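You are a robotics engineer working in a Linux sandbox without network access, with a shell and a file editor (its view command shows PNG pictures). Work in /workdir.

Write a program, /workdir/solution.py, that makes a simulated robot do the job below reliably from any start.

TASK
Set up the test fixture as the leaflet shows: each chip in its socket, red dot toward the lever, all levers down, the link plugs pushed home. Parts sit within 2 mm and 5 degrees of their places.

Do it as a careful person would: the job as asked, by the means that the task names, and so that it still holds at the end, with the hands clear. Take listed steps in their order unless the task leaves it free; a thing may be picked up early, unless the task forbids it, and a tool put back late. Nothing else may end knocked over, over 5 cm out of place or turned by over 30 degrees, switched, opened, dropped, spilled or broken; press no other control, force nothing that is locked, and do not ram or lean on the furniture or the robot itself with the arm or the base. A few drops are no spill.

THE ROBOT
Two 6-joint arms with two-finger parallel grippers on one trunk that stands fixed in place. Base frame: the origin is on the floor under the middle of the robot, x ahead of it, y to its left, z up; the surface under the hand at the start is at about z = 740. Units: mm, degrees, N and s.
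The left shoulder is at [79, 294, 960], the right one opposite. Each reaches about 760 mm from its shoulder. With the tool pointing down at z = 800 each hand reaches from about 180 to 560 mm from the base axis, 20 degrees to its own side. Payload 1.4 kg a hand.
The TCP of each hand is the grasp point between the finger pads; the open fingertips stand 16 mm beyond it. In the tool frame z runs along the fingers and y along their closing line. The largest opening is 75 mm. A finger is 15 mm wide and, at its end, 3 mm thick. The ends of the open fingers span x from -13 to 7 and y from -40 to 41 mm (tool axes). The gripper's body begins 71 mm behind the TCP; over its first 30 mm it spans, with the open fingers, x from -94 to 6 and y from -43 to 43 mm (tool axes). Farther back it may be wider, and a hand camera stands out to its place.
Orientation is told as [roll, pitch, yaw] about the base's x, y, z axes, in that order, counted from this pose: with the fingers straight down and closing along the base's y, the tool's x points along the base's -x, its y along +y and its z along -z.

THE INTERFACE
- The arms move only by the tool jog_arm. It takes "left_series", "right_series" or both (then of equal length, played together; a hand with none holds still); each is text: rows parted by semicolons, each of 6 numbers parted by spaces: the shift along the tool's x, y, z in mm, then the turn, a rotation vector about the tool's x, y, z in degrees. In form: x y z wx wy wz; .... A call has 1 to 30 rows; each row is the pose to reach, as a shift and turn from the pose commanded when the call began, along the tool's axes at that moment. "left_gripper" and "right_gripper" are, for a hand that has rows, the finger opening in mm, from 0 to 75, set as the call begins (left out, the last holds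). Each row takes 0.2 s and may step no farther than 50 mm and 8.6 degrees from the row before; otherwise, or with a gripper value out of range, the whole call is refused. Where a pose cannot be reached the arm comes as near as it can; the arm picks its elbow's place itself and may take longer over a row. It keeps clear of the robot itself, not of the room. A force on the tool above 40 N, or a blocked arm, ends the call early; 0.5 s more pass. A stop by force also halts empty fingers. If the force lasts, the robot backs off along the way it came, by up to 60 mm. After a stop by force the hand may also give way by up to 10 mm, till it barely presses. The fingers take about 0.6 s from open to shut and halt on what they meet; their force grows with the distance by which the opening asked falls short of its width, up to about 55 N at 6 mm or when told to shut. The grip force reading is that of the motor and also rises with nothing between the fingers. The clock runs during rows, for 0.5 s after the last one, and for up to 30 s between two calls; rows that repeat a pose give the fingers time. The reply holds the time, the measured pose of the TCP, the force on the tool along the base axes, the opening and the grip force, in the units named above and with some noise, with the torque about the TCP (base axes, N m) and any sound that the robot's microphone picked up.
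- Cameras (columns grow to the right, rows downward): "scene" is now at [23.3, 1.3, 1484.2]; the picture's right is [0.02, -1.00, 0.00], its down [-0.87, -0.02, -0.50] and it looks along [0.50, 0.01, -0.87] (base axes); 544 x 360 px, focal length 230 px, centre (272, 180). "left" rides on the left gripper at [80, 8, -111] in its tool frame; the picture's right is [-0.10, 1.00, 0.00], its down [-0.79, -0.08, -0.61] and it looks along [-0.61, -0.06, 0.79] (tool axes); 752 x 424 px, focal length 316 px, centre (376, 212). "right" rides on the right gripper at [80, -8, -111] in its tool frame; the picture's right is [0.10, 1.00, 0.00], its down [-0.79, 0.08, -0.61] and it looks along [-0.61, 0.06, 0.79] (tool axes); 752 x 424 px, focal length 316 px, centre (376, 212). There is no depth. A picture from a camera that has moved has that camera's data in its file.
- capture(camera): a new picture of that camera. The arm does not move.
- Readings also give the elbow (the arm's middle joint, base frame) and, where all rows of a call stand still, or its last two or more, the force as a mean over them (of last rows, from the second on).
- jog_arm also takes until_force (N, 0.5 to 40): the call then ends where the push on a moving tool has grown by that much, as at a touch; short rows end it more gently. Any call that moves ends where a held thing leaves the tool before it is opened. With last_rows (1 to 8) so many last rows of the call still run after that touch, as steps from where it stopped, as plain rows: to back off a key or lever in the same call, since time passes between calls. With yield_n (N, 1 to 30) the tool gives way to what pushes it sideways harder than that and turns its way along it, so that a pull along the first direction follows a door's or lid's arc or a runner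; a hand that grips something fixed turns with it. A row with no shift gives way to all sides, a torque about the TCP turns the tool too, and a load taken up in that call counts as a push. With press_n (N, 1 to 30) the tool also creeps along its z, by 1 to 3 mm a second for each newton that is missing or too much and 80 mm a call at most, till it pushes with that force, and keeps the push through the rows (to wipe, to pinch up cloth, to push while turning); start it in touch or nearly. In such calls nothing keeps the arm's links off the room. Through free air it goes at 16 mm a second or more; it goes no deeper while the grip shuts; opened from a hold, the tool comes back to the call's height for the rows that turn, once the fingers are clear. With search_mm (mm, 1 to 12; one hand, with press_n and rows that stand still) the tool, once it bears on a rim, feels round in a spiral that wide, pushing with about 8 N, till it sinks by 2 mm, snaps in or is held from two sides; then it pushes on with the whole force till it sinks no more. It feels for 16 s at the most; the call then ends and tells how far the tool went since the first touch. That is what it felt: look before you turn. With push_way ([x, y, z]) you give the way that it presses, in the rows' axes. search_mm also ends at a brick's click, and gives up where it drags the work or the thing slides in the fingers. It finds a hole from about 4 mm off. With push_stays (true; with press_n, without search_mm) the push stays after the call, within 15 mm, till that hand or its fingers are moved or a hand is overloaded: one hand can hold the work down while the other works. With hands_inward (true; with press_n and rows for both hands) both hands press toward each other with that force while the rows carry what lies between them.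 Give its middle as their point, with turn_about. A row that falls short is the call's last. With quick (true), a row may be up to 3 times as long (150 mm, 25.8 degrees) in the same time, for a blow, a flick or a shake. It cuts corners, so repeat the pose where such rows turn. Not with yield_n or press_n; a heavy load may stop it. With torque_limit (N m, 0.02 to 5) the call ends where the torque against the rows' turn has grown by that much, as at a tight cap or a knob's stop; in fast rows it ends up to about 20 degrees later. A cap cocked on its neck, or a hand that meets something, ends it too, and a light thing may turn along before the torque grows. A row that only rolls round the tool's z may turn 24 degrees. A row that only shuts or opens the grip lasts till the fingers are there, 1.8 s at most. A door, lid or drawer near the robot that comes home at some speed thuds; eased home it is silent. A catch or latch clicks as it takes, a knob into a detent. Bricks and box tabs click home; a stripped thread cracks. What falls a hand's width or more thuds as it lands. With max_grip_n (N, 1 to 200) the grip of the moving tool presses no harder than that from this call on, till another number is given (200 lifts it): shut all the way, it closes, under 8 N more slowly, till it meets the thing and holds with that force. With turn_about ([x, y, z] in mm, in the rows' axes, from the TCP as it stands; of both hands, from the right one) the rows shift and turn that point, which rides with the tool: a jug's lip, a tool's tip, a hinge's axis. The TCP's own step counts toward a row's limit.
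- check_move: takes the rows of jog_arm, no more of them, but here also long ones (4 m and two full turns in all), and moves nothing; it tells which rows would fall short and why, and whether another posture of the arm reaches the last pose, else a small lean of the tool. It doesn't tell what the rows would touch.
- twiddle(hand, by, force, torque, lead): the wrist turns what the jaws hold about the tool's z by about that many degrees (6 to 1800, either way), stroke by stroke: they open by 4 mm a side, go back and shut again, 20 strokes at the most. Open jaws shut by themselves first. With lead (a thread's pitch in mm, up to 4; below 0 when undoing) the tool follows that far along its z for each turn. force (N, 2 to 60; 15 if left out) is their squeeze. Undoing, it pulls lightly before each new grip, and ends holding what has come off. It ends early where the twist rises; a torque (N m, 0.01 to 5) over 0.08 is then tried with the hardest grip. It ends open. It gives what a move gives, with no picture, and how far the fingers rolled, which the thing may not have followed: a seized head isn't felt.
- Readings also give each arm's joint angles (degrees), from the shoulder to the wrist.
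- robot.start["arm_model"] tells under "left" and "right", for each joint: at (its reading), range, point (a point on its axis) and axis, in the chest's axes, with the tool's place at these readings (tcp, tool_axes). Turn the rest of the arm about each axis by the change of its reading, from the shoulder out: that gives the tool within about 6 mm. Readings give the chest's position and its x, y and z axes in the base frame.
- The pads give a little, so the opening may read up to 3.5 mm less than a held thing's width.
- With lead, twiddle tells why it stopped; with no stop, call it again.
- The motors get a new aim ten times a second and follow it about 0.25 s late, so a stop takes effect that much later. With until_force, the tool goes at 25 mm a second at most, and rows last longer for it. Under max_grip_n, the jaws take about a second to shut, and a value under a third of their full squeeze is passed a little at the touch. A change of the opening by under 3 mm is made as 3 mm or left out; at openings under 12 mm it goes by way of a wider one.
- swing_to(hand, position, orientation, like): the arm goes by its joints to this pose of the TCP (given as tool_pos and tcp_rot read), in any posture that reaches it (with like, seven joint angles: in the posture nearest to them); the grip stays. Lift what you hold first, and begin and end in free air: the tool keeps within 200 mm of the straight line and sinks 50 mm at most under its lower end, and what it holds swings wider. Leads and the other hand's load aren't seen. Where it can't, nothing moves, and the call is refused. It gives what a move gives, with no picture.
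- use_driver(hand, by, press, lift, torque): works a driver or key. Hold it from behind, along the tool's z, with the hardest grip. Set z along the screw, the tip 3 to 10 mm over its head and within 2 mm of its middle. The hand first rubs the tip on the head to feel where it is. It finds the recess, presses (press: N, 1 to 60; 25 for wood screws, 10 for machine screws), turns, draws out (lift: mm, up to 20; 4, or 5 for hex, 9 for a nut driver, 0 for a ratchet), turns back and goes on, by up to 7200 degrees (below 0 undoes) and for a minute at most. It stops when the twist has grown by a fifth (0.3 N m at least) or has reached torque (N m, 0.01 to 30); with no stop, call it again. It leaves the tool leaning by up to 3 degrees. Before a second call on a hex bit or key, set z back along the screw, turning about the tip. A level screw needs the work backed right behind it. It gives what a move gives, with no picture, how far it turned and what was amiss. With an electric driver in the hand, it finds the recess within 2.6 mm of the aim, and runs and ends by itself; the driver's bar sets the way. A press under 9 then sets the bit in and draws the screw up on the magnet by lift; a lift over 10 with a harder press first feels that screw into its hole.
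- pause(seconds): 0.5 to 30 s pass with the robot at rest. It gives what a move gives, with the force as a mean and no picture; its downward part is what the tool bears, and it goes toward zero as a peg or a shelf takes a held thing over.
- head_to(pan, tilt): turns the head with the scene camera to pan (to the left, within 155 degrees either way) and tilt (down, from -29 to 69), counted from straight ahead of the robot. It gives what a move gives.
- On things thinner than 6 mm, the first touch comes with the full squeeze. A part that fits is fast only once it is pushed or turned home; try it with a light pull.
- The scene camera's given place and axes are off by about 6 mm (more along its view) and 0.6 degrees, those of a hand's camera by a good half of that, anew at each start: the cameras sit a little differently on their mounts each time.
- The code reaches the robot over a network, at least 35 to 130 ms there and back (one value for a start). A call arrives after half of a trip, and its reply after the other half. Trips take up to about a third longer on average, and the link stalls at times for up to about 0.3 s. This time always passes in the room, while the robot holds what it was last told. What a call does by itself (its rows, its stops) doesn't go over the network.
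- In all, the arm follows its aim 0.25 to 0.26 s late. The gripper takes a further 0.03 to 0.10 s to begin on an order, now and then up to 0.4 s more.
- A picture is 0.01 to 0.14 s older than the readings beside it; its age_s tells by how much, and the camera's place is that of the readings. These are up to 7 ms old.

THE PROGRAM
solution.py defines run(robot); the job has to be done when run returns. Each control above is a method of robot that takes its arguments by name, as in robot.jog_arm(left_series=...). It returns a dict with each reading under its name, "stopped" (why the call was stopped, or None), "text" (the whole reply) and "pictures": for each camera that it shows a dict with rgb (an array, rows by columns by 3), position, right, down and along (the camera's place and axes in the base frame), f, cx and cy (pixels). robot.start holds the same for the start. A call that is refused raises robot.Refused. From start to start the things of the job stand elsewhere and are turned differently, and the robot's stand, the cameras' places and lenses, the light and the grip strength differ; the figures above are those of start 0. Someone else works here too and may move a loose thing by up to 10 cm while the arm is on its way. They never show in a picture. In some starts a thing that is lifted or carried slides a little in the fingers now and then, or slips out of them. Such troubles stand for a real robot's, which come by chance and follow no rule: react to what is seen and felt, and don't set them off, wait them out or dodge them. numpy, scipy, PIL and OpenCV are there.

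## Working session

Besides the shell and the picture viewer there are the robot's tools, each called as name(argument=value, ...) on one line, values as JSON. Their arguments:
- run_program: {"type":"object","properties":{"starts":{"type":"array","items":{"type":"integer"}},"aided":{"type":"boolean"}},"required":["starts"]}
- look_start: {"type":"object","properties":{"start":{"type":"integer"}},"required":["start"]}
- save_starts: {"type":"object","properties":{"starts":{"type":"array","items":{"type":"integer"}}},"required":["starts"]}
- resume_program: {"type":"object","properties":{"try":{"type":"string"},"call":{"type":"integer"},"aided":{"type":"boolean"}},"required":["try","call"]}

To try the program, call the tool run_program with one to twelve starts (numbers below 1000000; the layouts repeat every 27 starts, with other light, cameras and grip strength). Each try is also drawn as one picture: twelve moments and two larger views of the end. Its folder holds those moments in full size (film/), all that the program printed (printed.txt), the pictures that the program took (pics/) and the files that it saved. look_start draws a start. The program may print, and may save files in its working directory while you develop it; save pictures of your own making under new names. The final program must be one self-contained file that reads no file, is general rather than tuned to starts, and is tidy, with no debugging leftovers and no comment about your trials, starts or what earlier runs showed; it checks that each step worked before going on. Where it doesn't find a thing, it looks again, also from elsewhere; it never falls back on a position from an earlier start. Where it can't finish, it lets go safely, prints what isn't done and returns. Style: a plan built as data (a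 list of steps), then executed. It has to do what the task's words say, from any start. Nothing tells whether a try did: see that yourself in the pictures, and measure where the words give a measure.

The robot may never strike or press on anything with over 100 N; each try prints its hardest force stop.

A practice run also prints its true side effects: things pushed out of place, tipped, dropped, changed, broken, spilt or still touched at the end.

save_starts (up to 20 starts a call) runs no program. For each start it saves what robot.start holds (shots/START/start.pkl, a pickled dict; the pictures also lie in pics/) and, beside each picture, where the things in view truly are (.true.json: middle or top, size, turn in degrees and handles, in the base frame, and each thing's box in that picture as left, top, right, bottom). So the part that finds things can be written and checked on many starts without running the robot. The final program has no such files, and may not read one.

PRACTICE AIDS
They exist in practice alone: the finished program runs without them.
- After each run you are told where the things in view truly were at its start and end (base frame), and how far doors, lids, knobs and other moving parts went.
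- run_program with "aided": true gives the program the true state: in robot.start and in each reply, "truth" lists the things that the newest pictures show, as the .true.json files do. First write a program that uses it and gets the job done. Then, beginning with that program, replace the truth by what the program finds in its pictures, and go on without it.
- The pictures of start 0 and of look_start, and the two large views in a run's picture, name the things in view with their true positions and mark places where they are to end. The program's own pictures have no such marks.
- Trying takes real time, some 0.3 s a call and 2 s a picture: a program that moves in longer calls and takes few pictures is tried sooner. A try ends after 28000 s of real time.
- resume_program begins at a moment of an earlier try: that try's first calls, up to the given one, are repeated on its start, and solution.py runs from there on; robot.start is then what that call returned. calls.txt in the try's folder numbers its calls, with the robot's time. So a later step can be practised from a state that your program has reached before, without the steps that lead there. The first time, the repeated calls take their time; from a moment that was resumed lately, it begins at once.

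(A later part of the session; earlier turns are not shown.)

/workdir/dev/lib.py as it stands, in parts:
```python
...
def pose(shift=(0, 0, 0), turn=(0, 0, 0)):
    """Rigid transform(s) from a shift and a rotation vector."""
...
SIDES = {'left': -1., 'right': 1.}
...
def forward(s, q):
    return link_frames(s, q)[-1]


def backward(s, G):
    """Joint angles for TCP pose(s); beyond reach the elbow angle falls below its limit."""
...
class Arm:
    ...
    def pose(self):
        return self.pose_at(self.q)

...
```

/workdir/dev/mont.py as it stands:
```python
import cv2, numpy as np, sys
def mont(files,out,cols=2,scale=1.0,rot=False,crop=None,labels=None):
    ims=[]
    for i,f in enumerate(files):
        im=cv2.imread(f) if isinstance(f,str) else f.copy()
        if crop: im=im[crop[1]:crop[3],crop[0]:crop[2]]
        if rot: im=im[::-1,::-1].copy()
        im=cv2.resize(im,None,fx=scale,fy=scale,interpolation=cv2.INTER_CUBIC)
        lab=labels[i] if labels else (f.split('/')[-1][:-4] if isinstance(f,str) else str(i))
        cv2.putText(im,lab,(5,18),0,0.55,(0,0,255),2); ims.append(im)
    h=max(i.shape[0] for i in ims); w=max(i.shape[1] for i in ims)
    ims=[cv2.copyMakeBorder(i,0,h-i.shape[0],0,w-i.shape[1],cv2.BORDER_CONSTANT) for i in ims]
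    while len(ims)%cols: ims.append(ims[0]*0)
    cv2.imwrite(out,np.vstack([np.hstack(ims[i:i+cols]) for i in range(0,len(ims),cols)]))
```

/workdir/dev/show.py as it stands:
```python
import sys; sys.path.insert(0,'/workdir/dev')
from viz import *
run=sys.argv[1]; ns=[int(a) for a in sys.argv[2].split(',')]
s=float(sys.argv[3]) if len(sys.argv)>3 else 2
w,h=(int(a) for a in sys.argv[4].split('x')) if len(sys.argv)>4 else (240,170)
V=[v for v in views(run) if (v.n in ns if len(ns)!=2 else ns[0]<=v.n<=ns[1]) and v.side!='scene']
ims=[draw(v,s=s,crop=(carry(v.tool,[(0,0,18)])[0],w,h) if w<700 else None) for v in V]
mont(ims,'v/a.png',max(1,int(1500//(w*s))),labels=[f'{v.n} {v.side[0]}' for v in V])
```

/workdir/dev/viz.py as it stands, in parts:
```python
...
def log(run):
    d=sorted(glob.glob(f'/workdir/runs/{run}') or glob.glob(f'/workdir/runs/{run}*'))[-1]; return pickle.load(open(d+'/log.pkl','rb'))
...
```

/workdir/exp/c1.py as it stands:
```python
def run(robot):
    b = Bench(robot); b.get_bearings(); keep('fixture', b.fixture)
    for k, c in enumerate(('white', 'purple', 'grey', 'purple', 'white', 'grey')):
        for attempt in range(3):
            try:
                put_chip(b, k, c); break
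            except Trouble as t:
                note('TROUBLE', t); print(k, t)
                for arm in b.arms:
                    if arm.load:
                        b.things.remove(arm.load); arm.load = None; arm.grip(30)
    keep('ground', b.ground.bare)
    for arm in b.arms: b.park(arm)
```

run_program(starts=[1,2])

```text
start 1: the program ran to its end; ended at 450 s after 281 calls; force stops 0; side effects: none; picture: runs/014_start1/film.png
truly, at the start (base frame, mm): white chip middle [493.0, 313.0, 755.0], turned -92.0 degrees; purple chip middle [415.0, 363.0, 755.0], turned 88.0 degrees; grey chip middle [491.0, 265.0, 755.0], turned -92.0 degrees; purple chip middle [411.0, 268.0, 755.0], turned -92.0 degrees; white chip middle [413.0, 315.0, 755.0], turned 88.0 degrees; grey chip middle [495.0, 361.0, 755.0], turned -92.0 degrees; red link plug middle [629.0, 48.0, 746.0], turned -40.0 degrees; yellow link plug middle [528.0, -332.0, 746.0], turned -174.0 degrees; blue link plug middle [558.0, -190.0, 746.0], turned 27.0 degrees; white link plug middle [384.0, -103.0, 746.0], turned 159.0 degrees; socket one lever middle [454.0, 169.0, 801.0], turned to 0.0 degrees (shut 90.0, open 0.0); socket two lever middle [454.0, 119.0, 801.0], turned to 0.0 degrees (shut 90.0, open 0.0); socket three lever middle [454.0, 69.0, 801.0], turned to 0.0 degrees (shut 90.0, open 0.0); chip rest middle [453.0, 314.0, 748.0], turned -92.0 degrees; socket four lever middle [454.0, 19.0, 801.0], turned to 0.0 degrees (shut 90.0, open 0.0); plug holder middle [490.0, -250.0, 751.0], turned -90.0 degrees
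truly, at the end (base frame, mm): white chip middle [482.0, 155.0, 787.0], turned -89.0 degrees; purple chip middle [484.0, 5.0, 785.0], turned -90.0 degrees; grey chip middle [484.0, 55.0, 785.0], turned -90.0 degrees; purple chip middle [484.0, 105.0, 785.0], turned -90.0 degrees; white chip middle [484.0, -45.0, 785.0], turned -90.0 degrees; grey chip middle [484.0, -95.0, 785.0], turned -89.0 degrees; red link plug middle [629.0, 48.0, 746.0], turned -40.0 degrees; yellow link plug middle [528.0, -332.0, 746.0], turned -174.0 degrees; blue link plug middle [558.0, -190.0, 746.0], turned 27.0 degrees; white link plug middle [384.0, -103.0, 746.0], turned 159.0 degrees; chip rest middle [453.0, 314.0, 748.0], turned -92.0 degrees; plug holder middle [490.0, -250.0, 751.0], turned -90.0 degrees; socket one lever middle [454.0, 169.0, 801.0], turned to 0.0 degrees (shut 90.0, open 0.0); socket two lever middle [454.0, 119.0, 801.0], turned to 0.0 degrees (shut 90.0, open 0.0); socket six lever middle [454.0, -81.0, 801.0], turned to 0.0 degrees (shut 90.0, open 0.0)
truly, parts that move: socket one lever turns from 90 (shut) to 0 (open) degrees: 0 at the start, 0 to 0 on the way, 0 at the end; socket two lever turns from 90 (shut) to 0 (open) degrees: 0 at the start, 0 to 0 on the way, 0 at the end; socket three lever turns from 90 (shut) to 0 (open) degrees: 0 at the start, 0 to 0 on the way, 0 at the end; socket four lever turns from 90 (shut) to 0 (open) degrees: 0 at the start, 0 to 0 on the way, 0 at the end; socket six lever turns from 90 (shut) to 0 (open) degrees: 0 at the start, 0 to 0 on the way, 0 at the end; socket five lever turns from 90 (shut) to 0 (open) degrees: 0 at the start, 0 to 0 on the way, 0 at the end

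start 2: the program ran to its end; ended at 520 s after 310 calls; force stops 0; side effects: none; picture: runs/014_start2/film.png
truly, at the start (base frame, mm): white chip middle [552.0, 134.0, 755.0], turned -73.0 degrees; purple chip middle [461.0, 157.0, 755.0], turned 107.0 degrees; grey chip middle [566.0, 88.0, 755.0], turned -73.0 degrees; purple chip middle [489.0, 65.0, 755.0], turned -73.0 degrees; white chip middle [475.0, 111.0, 755.0], turned 107.0 degrees; grey chip middle [538.0, 180.0, 755.0], turned -73.0 degrees; red link plug middle [345.0, -515.0, 747.0], turned -30.0 degrees; yellow link plug middle [462.0, -392.0, 746.0], turned -166.0 degrees; blue link plug middle [522.0, -603.0, 746.0], turned -27.0 degrees; white link plug middle [396.0, -122.0, 746.0], turned -109.0 degrees; socket six lever middle [454.0, -281.0, 801.0], turned to 0.0 degrees (shut 90.0, open 0.0); socket five lever middle [454.0, -231.0, 801.0], turned to 0.0 degrees (shut 90.0, open 0.0); socket four lever middle [454.0, -182.0, 801.0], turned to 0.0 degrees (shut 90.0, open 0.0); plug holder middle [414.0, -475.0, 751.0], turned -96.0 degrees; socket three lever middle [454.0, -131.0, 801.0], turned to 0.0 degrees (shut 90.0, open 0.0); socket two lever middle [454.0, -82.0, 801.0], turned to 0.0 degrees (shut 90.0, open 0.0)
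truly, at the end (base frame, mm): white chip middle [482.0, -45.0, 787.0], turned -89.0 degrees; purple chip middle [484.0, -195.0, 785.0], turned -90.0 degrees; grey chip middle [482.0, -145.0, 787.0], turned -90.0 degrees; purple chip middle [484.0, -95.0, 785.0], turned -90.0 degrees; white chip middle [484.0, -247.0, 789.0], turned -90.0 degrees; grey chip middle [537.0, 183.0, 755.0], turned -73.0 degrees; red link plug middle [345.0, -515.0, 747.0], turned -30.0 degrees; yellow link plug middle [462.0, -392.0, 746.0], turned -166.0 degrees; blue link plug middle [522.0, -603.0, 746.0], turned -27.0 degrees; white link plug middle [396.0, -122.0, 746.0], turned -109.0 degrees; socket six lever middle [454.0, -281.0, 801.0], turned to 0.0 degrees (shut 90.0, open 0.0); plug holder middle [414.0, -475.0, 751.0], turned -96.0 degrees; socket five lever middle [454.0, -231.0, 801.0], turned to 0.0 degrees (shut 90.0, open 0.0); socket four lever middle [454.0, -182.0, 801.0], turned to 0.0 degrees (shut 90.0, open 0.0); socket three lever middle [454.0, -131.0, 801.0], turned to 0.0 degrees (shut 90.0, open 0.0); socket two lever middle [454.0, -82.0, 801.0], turned to 0.0 degrees (shut 90.0, open 0.0)
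truly, parts that move: socket six lever turns from 90 (shut) to 0 (open) degrees: 0 at the start, 0 to 0 on the way, 0 at the end; socket five lever turns from 90 (shut) to 0 (open) degrees: 0 at the start, 0 to 0 on the way, 0 at the end; socket four lever turns from 90 (shut) to 0 (open) degrees: 0 at the start, 0 to 0 on the way, 0 at the end; socket three lever turns from 90 (shut) to 0 (open) degrees: 0 at the start, 0 to 0 on the way, 0 at the end; socket two lever turns from 90 (shut) to 0 (open) degrees: 0 at the start, 0 to 0 on the way, 0 at the end; socket one lever turns from 90 (shut) to 0 (open) degrees: 0 at the start, 0 to 0 on the way, 0 at the end
3 the purple chip is not in the hand
5 the grey chip is no longer there
5 the grey chip is no longer there
5 the grey chip is no longer there
```

```bash
cd /workdir
grep -v "sight\|chip [pgwN]" runs/014_start1/out.txt | cut -c1-150 | grep -v "again\|hold" | head -80; grep "hold\|again" runs/014_start1/out.txt | head -24 | cut -c1-150
```

```text
[1] mount left 0.95 [ 1.86 -2.42 -1.21  0.28  0.07 -0.13]
[3] mount right 0.99 [ 0.11  2.83 -0.3   0.21  0.23 -0.2 ]
[6] fixture 0.88 [509.86  31.88 766.26] -0.77
[28] route 0 white 0.99 left [497.82 314.26 756.53] -2.89 3840
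[35]   settled 0 [-0.05  0.05 -0.53 -0.02 -0.14  0.07]
[37]   gripped 15.2
[43]   over [-2.14  0.51 -0.46  0.26  0.73 -0.03]
[48]   settled 5 [-0.55  0.38 -2.32  0.21  0.2  -0.39]
[49]   over [-0.77 -0.89  3.27 -0.1   0.18  0.21]
[50]   settled 1 [ 0.1   0.38 -0.02 -0.39 -0.05  0.45]
[51]   over [ 0.24 -0.27  0.27  0.21 -0.04 -0.57]
[53]   down [ 0.35 -0.81  2.9   0.07 -0.03  0.14] [ 0.9 -0.6  2.2]
[56]   seated [ 1.79 -0.43 -0.21  0.04  0.74  1.  ]
[56] route 1 purple 1.04 left [414.49 270.21 757.99] -2.73 3840
[62]   settled 1 [ 0.27 -0.15  0.05  0.01  0.    0.11]
[64]   gripped 15.2
[70]   over [-1.7   0.17 -0.85  0.12  0.47 -0.34]
[74]   settled 4 [-0.24 -0.06  0.09 -0.19  0.02  0.01]
[75]   over [-0.58  0.22  0.22  0.14  0.26 -0.02]
[76]   settled 1 [ 0.22  0.12 -1.16 -0.19 -0.13  0.16]
[77]   over [ 0.05  0.23  0.67  0.11  0.11 -0.07]
[79]   down [ 0.09  0.18  2.28 -0.01  0.23 -0.06] [ 2.8 -1.5  0.3]
[82]   seated [-0.65 -0.09  2.24 -0.04  0.12  0.29]
[82] route 2 grey 1.09 left [495.06 266.13 757.12] -2.62 3840
[87]   settled 0 [-0.51  0.09 -0.2   0.   -0.02  0.  ]
[89]   gripped 15.2
[95]   over [-0.77 -1.   -0.47  0.01  1.62 -0.01]
[100]   settled 5 [ 0.56  0.18  2.37 -0.37 -1.88  0.14]
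[101]   over [-1.15  0.26 -2.87  0.46  1.94 -0.23]
[106]   settled 5 [ 2.12 -1.12  3.34 -0.59 -2.19  0.02]
[107]   over [-2.33  0.76 -3.68  0.51  2.2  -0.01]
[112]   settled 5 [ 0.62 -0.42 -0.19 -0.81 -1.61  0.19]
[114]   down [ 1.1   0.93  3.08 -0.22 -0.69  0.02] [ 3.7 -3.   1.3]
[117]   seated [-0.19 -0.04  0.91 -0.22 -0.32 -0.15]
[117] route 3 purple 7.32 left [419.28 366.37 758.16] 177.26 3840
[126]   settled 2 [-0.34 -0.35 -0.45 -0.03  0.3  -0.15]
[128]   gripped 15.2
[130] stage [340.  40. 748.] 75.0
[138] route 3 purple 1.02 right [339.28  42.14 746.53] 72.24 3840
[146]   settled 0 [ 0.31  0.34 -0.02  0.02 -0.15  0.12]
[148]   gripped 15.2
[154]   over [-0.05 -1.67 -1.62 -0.38 -0.47 -0.08]
[158]   settled 4 [-0.01 -0.02 -0.1  -0.12  0.42  0.16]
[159]   over [ 0.26 -0.3  -0.98  0.15 -0.48 -0.33]
[161]   down [ 0.54  0.03  4.7  -0.13 -0.55 -0.19] [-4.9 -3.4  1. ]
[164]   seated [-0.46 -0.03  1.76 -0.12 -0.14 -0.21]
[164] route 4 white 7.15 left [416.75 318.39 758.5 ] 177.29 3840
[172]   settled 1 [-0.09 -0.2  -0.59 -0.27  0.01  0.08]
[174]   gripped 15.5
[176] stage [340.  20. 748.] 90.0
[183] route 4 white 0.92 right [338.21  21.34 747.31] 89.56 3840
[195]   settled 3 [-0.14 -0.24 -0.06  0.08  0.11 -0.38]
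[197]   gripped 15.5
[203]   over [-0.02 -0.7  -0.17 -0.31 -0.11 -0.18]
[206]   settled 3 [ 0.29  0.2  -0.58 -0.14 -0.08  0.23]
[207]   over [-0.52 -0.63 -0.56 -0.16  0.08 -0.24]
[212]   settled 5 [ 0.11  0.48  1.04  0.26 -0.03  0.02]
[213]   over [-0.45 -1.44 -0.45 -0.42  0.27 -0.1 ]
[218]   settled 5 [-0.07 -0.56  0.18 -0.26 -0.29  0.16]
[220]   down [ 0.72  0.84  2.94  0.32 -0.15 -0.  ] [3.7 3.3 0.6]
[223]   seated [ 0.72 -0.06  0.29  0.3  -0.52  0.1 ]
[223] route 5 grey 7.21 left [498.73 362.37 759.13] -2.84 3840
[233]   settled 3 [-0.45  0.04  0.27 -0.43  0.16  0.24]
[235]   gripped 15.2
[237] stage [340.  20. 748.] 0.0
[245] route 5 grey 0.84 right [334.24  20.42 746.89] 2.62 3840
[252]   settled 0 [-0.08  0.57  0.28  0.13 -0.11  0.17]
[254]   gripped 15.2
[260]   over [ 2.58 -0.7  -1.65  0.07 -1.99 -0.23]
[265]   settled 5 [ 0.05  0.53  1.31 -0.37  1.64 -0.13]
[266]   over [ 0.7  -0.51 -1.73  0.3  -1.76  0.09]
[271]   settled 5 [ 0.29 -0.01  1.45 -0.47  1.68 -0.03]
[272]   over [-0.13 -0.49 -2.19  0.48 -1.53 -0.04]
[274]   down [ 0.06 -0.05  2.04  0.    0.16  0.02] [-0.5 -0.5 -0.6]
[277]   seated [-0.16 -0.22  1.68 -0.01 -0.03  0.45]
[30]   again 1.0 83 [ 1.24  0.33  0.37  0.01 -0.09  0.  ] [499.07 314.53 756.92]
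[32]   again 1.0 83 [-0.18  0.23  0.14  0.03 -0.16  0.04] [498.9  314.77 757.05]
[34]   again 1.0 83 [ 0.38 -0.25 -0.43  0.03 -0.11  0.11] [499.28 314.5  756.63]
[39]   hold 0.96 45 [ 0.48  0.82 -0.89  0.   -0.31 -0.05] 15.2 tip [-0.71 -0.04 -2.92]
[41]   hold 0.9 43 [ 0.38 -0.01 -0.36  0.1  -0.17  0.27] 15.2 tip [-1.1  -0.03 -2.56]
[43]   hold 0.96 45 [-0.25  0.04  0.24  0.05  0.14 -0.04] 15.2 tip [-0.84 -0.07 -2.8 ]
[49]   hold 0.98 45 [-0.95  0.1   0.78  0.09  0.35 -0.  ] 15.2 tip [ 0.13 -0.18 -3.58]
[51]   hold 0.98 46 [ 0.18 -0.09 -0.14 -0.02 -0.1  -0.18] 15.2 tip [-0.06 -0.09 -3.45]
[53]   hold 0.98 46 [-0.03  0.05  0.01  0.05  0.03  0.09] 15.2 tip [-0.03 -0.13 -3.45]
[56]   again 0.95 79 [ 1.44  0.37 -3.11 -0.03  0.77  0.86] [487.73 156.75 787.39]
[58]   again 1.0 83 [-0.37  0.46  1.18  0.01 -0.02 -0.2 ] [414.15 270.7  759.17]
[60]   again 1.0 83 [ 0.28 -0.01 -0.43  0.02 -0.06  0.13] [414.42 270.67 758.74]
[66]   hold 1.0 49 [ 1.08  0.31 -0.93  0.14 -0.76  0.15] 15.2 tip [-1.39 -0.04 -3.11]
[68]   hold 0.96 47 [ 1.09 -0.03 -0.91  0.01 -1.33  0.1 ] 15.2 tip [-2.53 -0.   -2.14]
[70]   hold 0.98 49 [-0.3  -0.    0.22  0.06  0.3  -0.15] 15.2 tip [-2.22 -0.01 -2.37]
[75]   hold 1.0 50 [-0.4   0.03  0.43 -0.02  0.13  0.01] 15.2 tip [-1.81 -0.03 -2.81]
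[77]   hold 1.0 50 [ 0.01  0.01 -0.01 -0.04 -0.04 -0.02] 15.2 tip [-1.83 -0.04 -2.8 ]
[79]   hold 1.0 49 [-0.24  0.    0.26 -0.02  0.39  0.03] 15.2 tip [-1.57 -0.04 -3.07]
[82]   again 0.95 79 [-0.74 -0.27 -0.04 -0.03 -0.11  0.34] [484.62 107.14 789.84]
[84]   again 0.9 75 [-1.07  0.78  2.09  0.02  0.03 -0.25] [494.03 266.96 759.21]
[86]   again 0.87 72 [ 0.06  0.05 -0.04  0.02  0.02 -0.06] [494.09 267.01 759.17]
[91]   hold 0.81 35 [ 1.34 -0.18 -1.44  0.11 -0.56  0.25] 15.2 tip [-1.8  -0.03 -3.84]
[93]   hold 0.89 39 [ 0.92 -0.06 -0.34  0.21 -1.53  0.11] 15.2 tip [-2.81  0.03 -3.43]
[95]   hold 0.98 42 [-0.68  0.07  0.13  0.01  1.69  0.04] 15.2 tip [-2.02 -0.04 -3.62]
```

```bash
cd /workdir && grep -B7 "TROUBLE" runs/014_start2/out.txt | cut -c1-150 | head -34; grep "over\|down\|seated" runs/014_start2/out.txt | cut -c1-100 | grep -B1 -A1 down
```

```text
[191]   again 0.96 80 [1.59 1.24 0.88 0.03 0.43 0.12] [358.7   41.94 747.87]
[193] sight right 1.0 20 [ 0.94 -1.13 -2.36  0.07  0.19  0.23] 0.96
[193]   again 0.98 81 [ 0.17 -0.02 -0.59  0.03  0.25  0.03] [358.73  42.11 747.28]
[198]   settled 4 [-0.46 -0.05 -0.18 -0.34 -0.    0.03]
[200]   gripped 15.2
[202] sight right 1.0 18 [-0.73  0.76 -0.66  0.04  0.14  0.04] 0.96
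[202]   hold 0.59 29 [-1.15 -0.54  0.75  0.12  0.13 -0.12] 15.2 tip [ 0.93 -0.13 -4.44]
[202] TROUBLE the purple chip is not in the hand
--
[290] sight right 0.95 471 [-0.21 -0.98 -0.46  0.04 -0.02  0.16] 0.98
[290]   again 0.22 18 [-0.61  1.24  2.3   0.    0.01 -8.07] [ 499.69 -170.57  772.54]
[290] chip white 0.22 18 [ 486.87 -166.94  758.43] 100.83
[290] chip grey 0.2 17 [ 488.18 -236.8   756.71] 105.73
[290] chip grey 0.54 45 [ 496.45 -130.77  779.43] -2.58
[290] chip grey 0.33 27 [492.58 -67.93 750.33] -94.75
[290] chip white 0.95 79 [492.28 -29.8  784.66] -5.14
[290] TROUBLE the grey chip is no longer there
--
[298] sight right 0.96 469 [-0.15 -0.86 -0.27 -0.03 -0.    0.14] 0.99
[298]   again 0.19 16 [ 2.87  0.27 -3.75 -0.02  0.03  5.08] [ 504.16 -174.3   764.93]
[298] chip white 0.28 23 [ 484.32 -166.52  762.96] 100.23
[298] chip grey 0.19 16 [ 484.14 -234.45  763.12] 107.43
[298] chip grey 0.58 48 [ 495.84 -131.2   780.33] -2.73
[298] chip purple 0.25 21 [507.86 -52.63 757.28] 11.12
[298] chip white 0.89 74 [494.7  -25.09 781.51] -6.16
[298] TROUBLE the grey chip is no longer there
--
[306] sight right 0.95 467 [-0.03 -1.19  0.1   0.    0.02  0.17] 0.98
[306]   again 0.18 15 [ 0.47 -1.07 -0.51  0.01  0.02  0.74] [ 501.18 -173.83  769.47]
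[306] chip white 0.29 24 [ 484.74 -166.5   762.  ] 100.35
[306] chip grey 0.28 23 [ 487.11 -235.71  759.34] 104.65
[306] chip grey 0.59 48 [ 496.36 -130.92  779.75] -2.46
[306] chip purple 0.47 39 [504.31 -62.87 764.85] 0.25
[306] chip white 0.27 22 [509.96  14.73 757.2 ] 12.85
[46]   over [ 0.42  0.08 -0.75 -0.45 -0.04 -0.  ]
[48]   down [ 0.85 -1.18  2.04 -0.01 -1.14 -0.51] [ 1.4 -2.2  1.1]
[51]   seated [ 2.87 -0.69 -1.12 -0.09 -0.45  1.23]
--
[87]   over [-0.03  1.25  0.52  0.6  -0.36  0.32]
[92]   down [-0.21 -0.02  5.15 -0.02 -0.94  0.35] [-0.7 -0.6  1. ]
[95]   seated [-0.57  0.19  1.48  0.03 -0.39 -0.06]
--
[148]   over [ 1.26 -0.45 -0.09 -0.08 -1.28 -0.07]
[155]   down [-1.46  0.21  3.79 -0.09  0.14  0.05] [-3.  -0.7  0.6]
[158]   seated [-0.3   0.17  2.14 -0.06  0.58 -0.48]
--
[232]   over [-0.06 -0.02  0.39  0.03 -0.76 -0.21]
[234]   down [-1.17 -0.65  3.72  0.12  0.5  -0.18] [-3.   0.7  1.6]
[237]   seated [-0.95 -0.05  2.66  0.1   0.44 -0.16]
--
[283]   over [ 0.22 -0.05  0.02  0.25 -0.19 -0.08]
[285]   down [ 1.59 -3.43  4.25  0.09 -0.9  -0.44] [-0.4 -0.5  3.2]
[288]   seated [ 1.48 -1.93  2.92  0.04 -0.98 -0.44]
```

```bash
cd /workdir && python3 dev/show.py 014_start2 46,48,51,155,158,202,283,285,288 && grep "sight" runs/014_start2/out.txt | awk '{print $1,$3,$4,$5}' | tr '\n' ';' | cut -c1-1500
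```

```text
[8] left 0.99 545;[10] left 0.98 503;[12] left 0.99 550;[14] left 0.99 515;[19] right 0.98 550;[21] right 0.97 392;[23] right 0.98 591;[25] right 1.0 423;[29] left 0.96 372;[31] left 0.59 10;[33] left 0.0 0;[42] left 0.0 0;[44] left 0.99 470;[46] left 0.99 464;[48] left 0.99 453;[51] left 0.99 509;[55] right 0.81 118;[57] right 0.88 116;[59] right 0.89 118;[61] right 0.89 117;[71] right 0.87 123;[73] right 0.98 502;[75] right 0.97 478;[81] right 0.96 467;[87] right 0.96 474;[92] right 0.96 466;[95] right 0.98 528;[99] left 1.0 68;[101] left 1.0 57;[110] left 1.0 69;[112] left 0.87 290;[117] left 0.91 267;[121] right 0.85 236;[123] right 0.81 190;[132] right 0.86 241;[134] right 0.97 548;[136] right 0.97 514;[142] right 0.97 514;[148] right 0.97 517;[155] right 0.97 507;[158] right 0.98 580;[162] left 0.97 65;[164] left 0.95 42;[166] left 0.95 41;[168] left 0.9 38;[178] left 0.96 49;[181] left 0.97 307;[186] left 0.97 276;[191] right 1.0 18;[193] right 1.0 20;[202] right 1.0 18;[207] left 0.96 341;[211] right 1.0 31;[213] right 1.0 29;[220] right 1.0 30;[222] right 0.96 522;[224] right 0.95 473;[230] right 0.95 475;[232] right 0.95 481;[234] right 0.95 471;[237] right 0.96 555;[241] left 0.99 113;[243] left 0.9 88;[250] left 1.0 111;[253] left 0.97 285;[258] left 0.98 256;[263] right 0.0 0;[265] right 0.0 0;[270] right 0.0 0;[273] right 0.96 500;[275] right 0.98 446;[281] right 0.99 452;[283] right 0.99 454;[285] right 1.0 445;[288] right 0.96 473;[290] right 0.95 471;[294] le
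```

View /workdir/v/a.png

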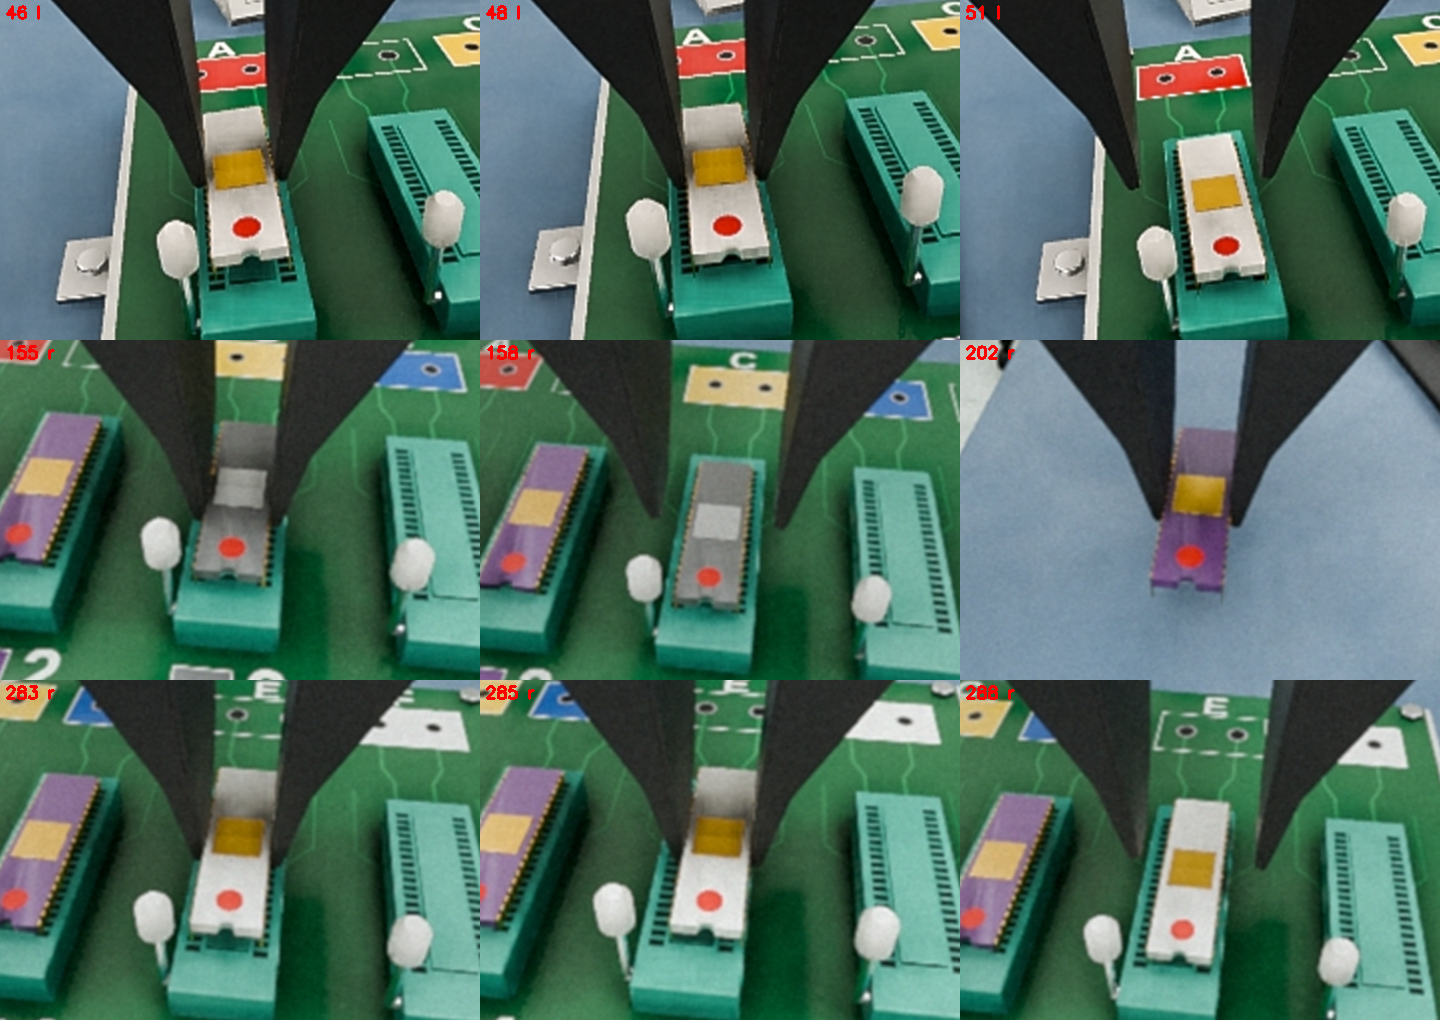

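```bash
cd /workdir && cat > dev/jl.py <<'E'
import sys; sys.path.insert(0,'/workdir/dev')
from viz import *
run,a,b=sys.argv[1],int(sys.argv[2]),int(sys.argv[3]); cmd={}
for l in log(run):
    if l[1]!='call': continue
    n,_,name,kw,d=l
    if name=='swing_to':
        side=kw['hand']; cmd[side]=forward(SIDES[side],np.delete(kw['like'],2))
    elif name=='jog_arm':
        side='left' if 'left_series' in kw else 'right'; r=np.array([[float(x) for x in row.split()] for row in kw[side+'_series'].split(';')])
        cmd[side]=cmd[side]@pose(r[-1,:3],r[-1,3:])
        q=np.delete(d[side+'_joint angles'],2); c=backward(SIDES[side],cmd[side])
        if d['stopped']: cmd[side]=forward(SIDES[side],q)
        if a<=n<=b: print(n,side[0],len(r),'cmd',c,'lag',c-q,'pos',d[side+'_tool_pos'],'F',d[side+'_ft_force'],d['stopped'] or '')
E
python3 dev/jl.py 014_start2 272 286; grep "^\[2[78]" runs/014_start2/out.txt | grep -v hold | cut -c1-110
```

```text
272 r 16 cmd [ 6.57 40.49 85.63 43.72 90.33  8.46] lag [-0.13  0.59  0.03 -0.18  0.13 -0.24] pos [481.5, -244.1, 825.1] F [-0.8, 0.8, 1.4] 
274 r 6 cmd [ 6.47 41.66 87.62 40.17 90.39  8.32] lag [-0.13  0.36  0.42 -0.13  0.09 -0.28] pos [483.9, -245.4, 809.0] F [2.2, 1.3, 0.9] 
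276 r 4 cmd [ 6.47 41.66 87.62 40.68 89.85  8.32] lag [-0.13  0.36  0.32  0.28 -0.25 -0.28] pos [482.7, -244.7, 808.0] F [0.6, -0.3, 1.1] 
277 r 4 cmd [ 6.47 40.62 87.62 40.68 89.85  8.36] lag [-0.13 -0.68  0.12  0.08 -0.25 -0.34] pos [481.1, -245.0, 807.8] F [2.4, 0.4, -0.1] 
278 r 4 cmd [ 6.47 40.29 87.62 40.17 89.77  8.31] lag [-0.03 -0.81  0.12 -0.23 -0.23 -0.29] pos [481.5, -245.1, 808.3] F [5.2, 2.0, 0.4] 
279 r 4 cmd [ 6.47 40.03 87.62 39.97 89.66  8.31] lag [-0.03 -0.87  0.02 -0.13 -0.24 -0.19] pos [483.5, -244.7, 809.9] F [5.2, 0.7, -1.2] 
280 r 4 cmd [ 6.47 40.03 87.62 39.97 89.66  8.38] lag [-0.13 -0.77  0.02 -0.03 -0.34 -0.32] pos [483.6, -244.5, 810.3] F [1.1, 0.5, -0.6] 
282 r 4 cmd [ 6.47 40.03 87.62 39.97 89.52  8.42] lag [-0.03 -0.77  0.02 -0.03 -0.18 -0.28] pos [483.5, -244.2, 810.5] F [2.2, 1.1, -1.3] 
284 r 6 cmd [ 6.41 42.22 88.1  39.01 90.13  8.34] lag [ 0.21  0.82  0.2  -0.19  0.13 -0.26] pos [484.6, -247.1, 805.6] F [-0.4, -0.5, 3.2] 
286 r 4 cmd [ 6.41 42.22 88.1  39.01 90.13  8.34] lag [ 0.11  0.52  0.2  -0.19  0.13 -0.16] pos [483.5, -246.8, 802.9] F [-2.1, 0.1, 0.1] 
[270] sight right 0.0 0 [ 0. -0.  0.  0. -0.  0.] 1.0
[273] sight right 0.96 500 [ 0.3   1.03 -0.17 -0.04  0.06 -0.04] 1.0
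[275] sight right 0.98 446 [ 0.15  0.16  0.4  -0.05  0.03 -0.03] 0.93
[275]   over [ 0.91 -0.83 -1.16 -0.16 -0.03 -0.03]
[280]   settled 5 [-0.58 -0.1  -0.09 -0.18  0.29  0.08]
[281] sight right 0.99 452 [ 0.26 -0.58  0.16  0.05  0.06 -0.01] 0.94
[281]   over [ 0.48 -0.4  -0.19  0.12 -0.29  0.08]
[282]   settled 1 [-0.31  0.12  0.02 -0.42  0.25 -0.05]
[283] sight right 0.99 454 [ 0.03  0.08  0.11  0.14 -0.02 -0.04] 0.96
[283]   over [ 0.22 -0.05  0.02  0.25 -0.19 -0.08]
[285] sight right 1.0 445 [-0.54 -0.49 -0.98 -0.19 -0.08  0.14] 0.95
[285]   down [ 1.59 -3.43  4.25  0.09 -0.9  -0.44] [-0.4 -0.5  3.2]
[288] sight right 0.96 473 [ 0.55  0.72  1.22  0.11  0.13 -0.13] 0.98
[288]   again 1.0 83 [-0.14  1.5  -1.32 -0.04 -0.08 -0.  ] [ 490.3  -239.55  790.52]
[288]   seated [ 1.48 -1.93  2.92  0.04 -0.98 -0.44]
[288] route 5 grey 0.8 right [ 500.49 -171.79  770.29] 7.57 3840
```

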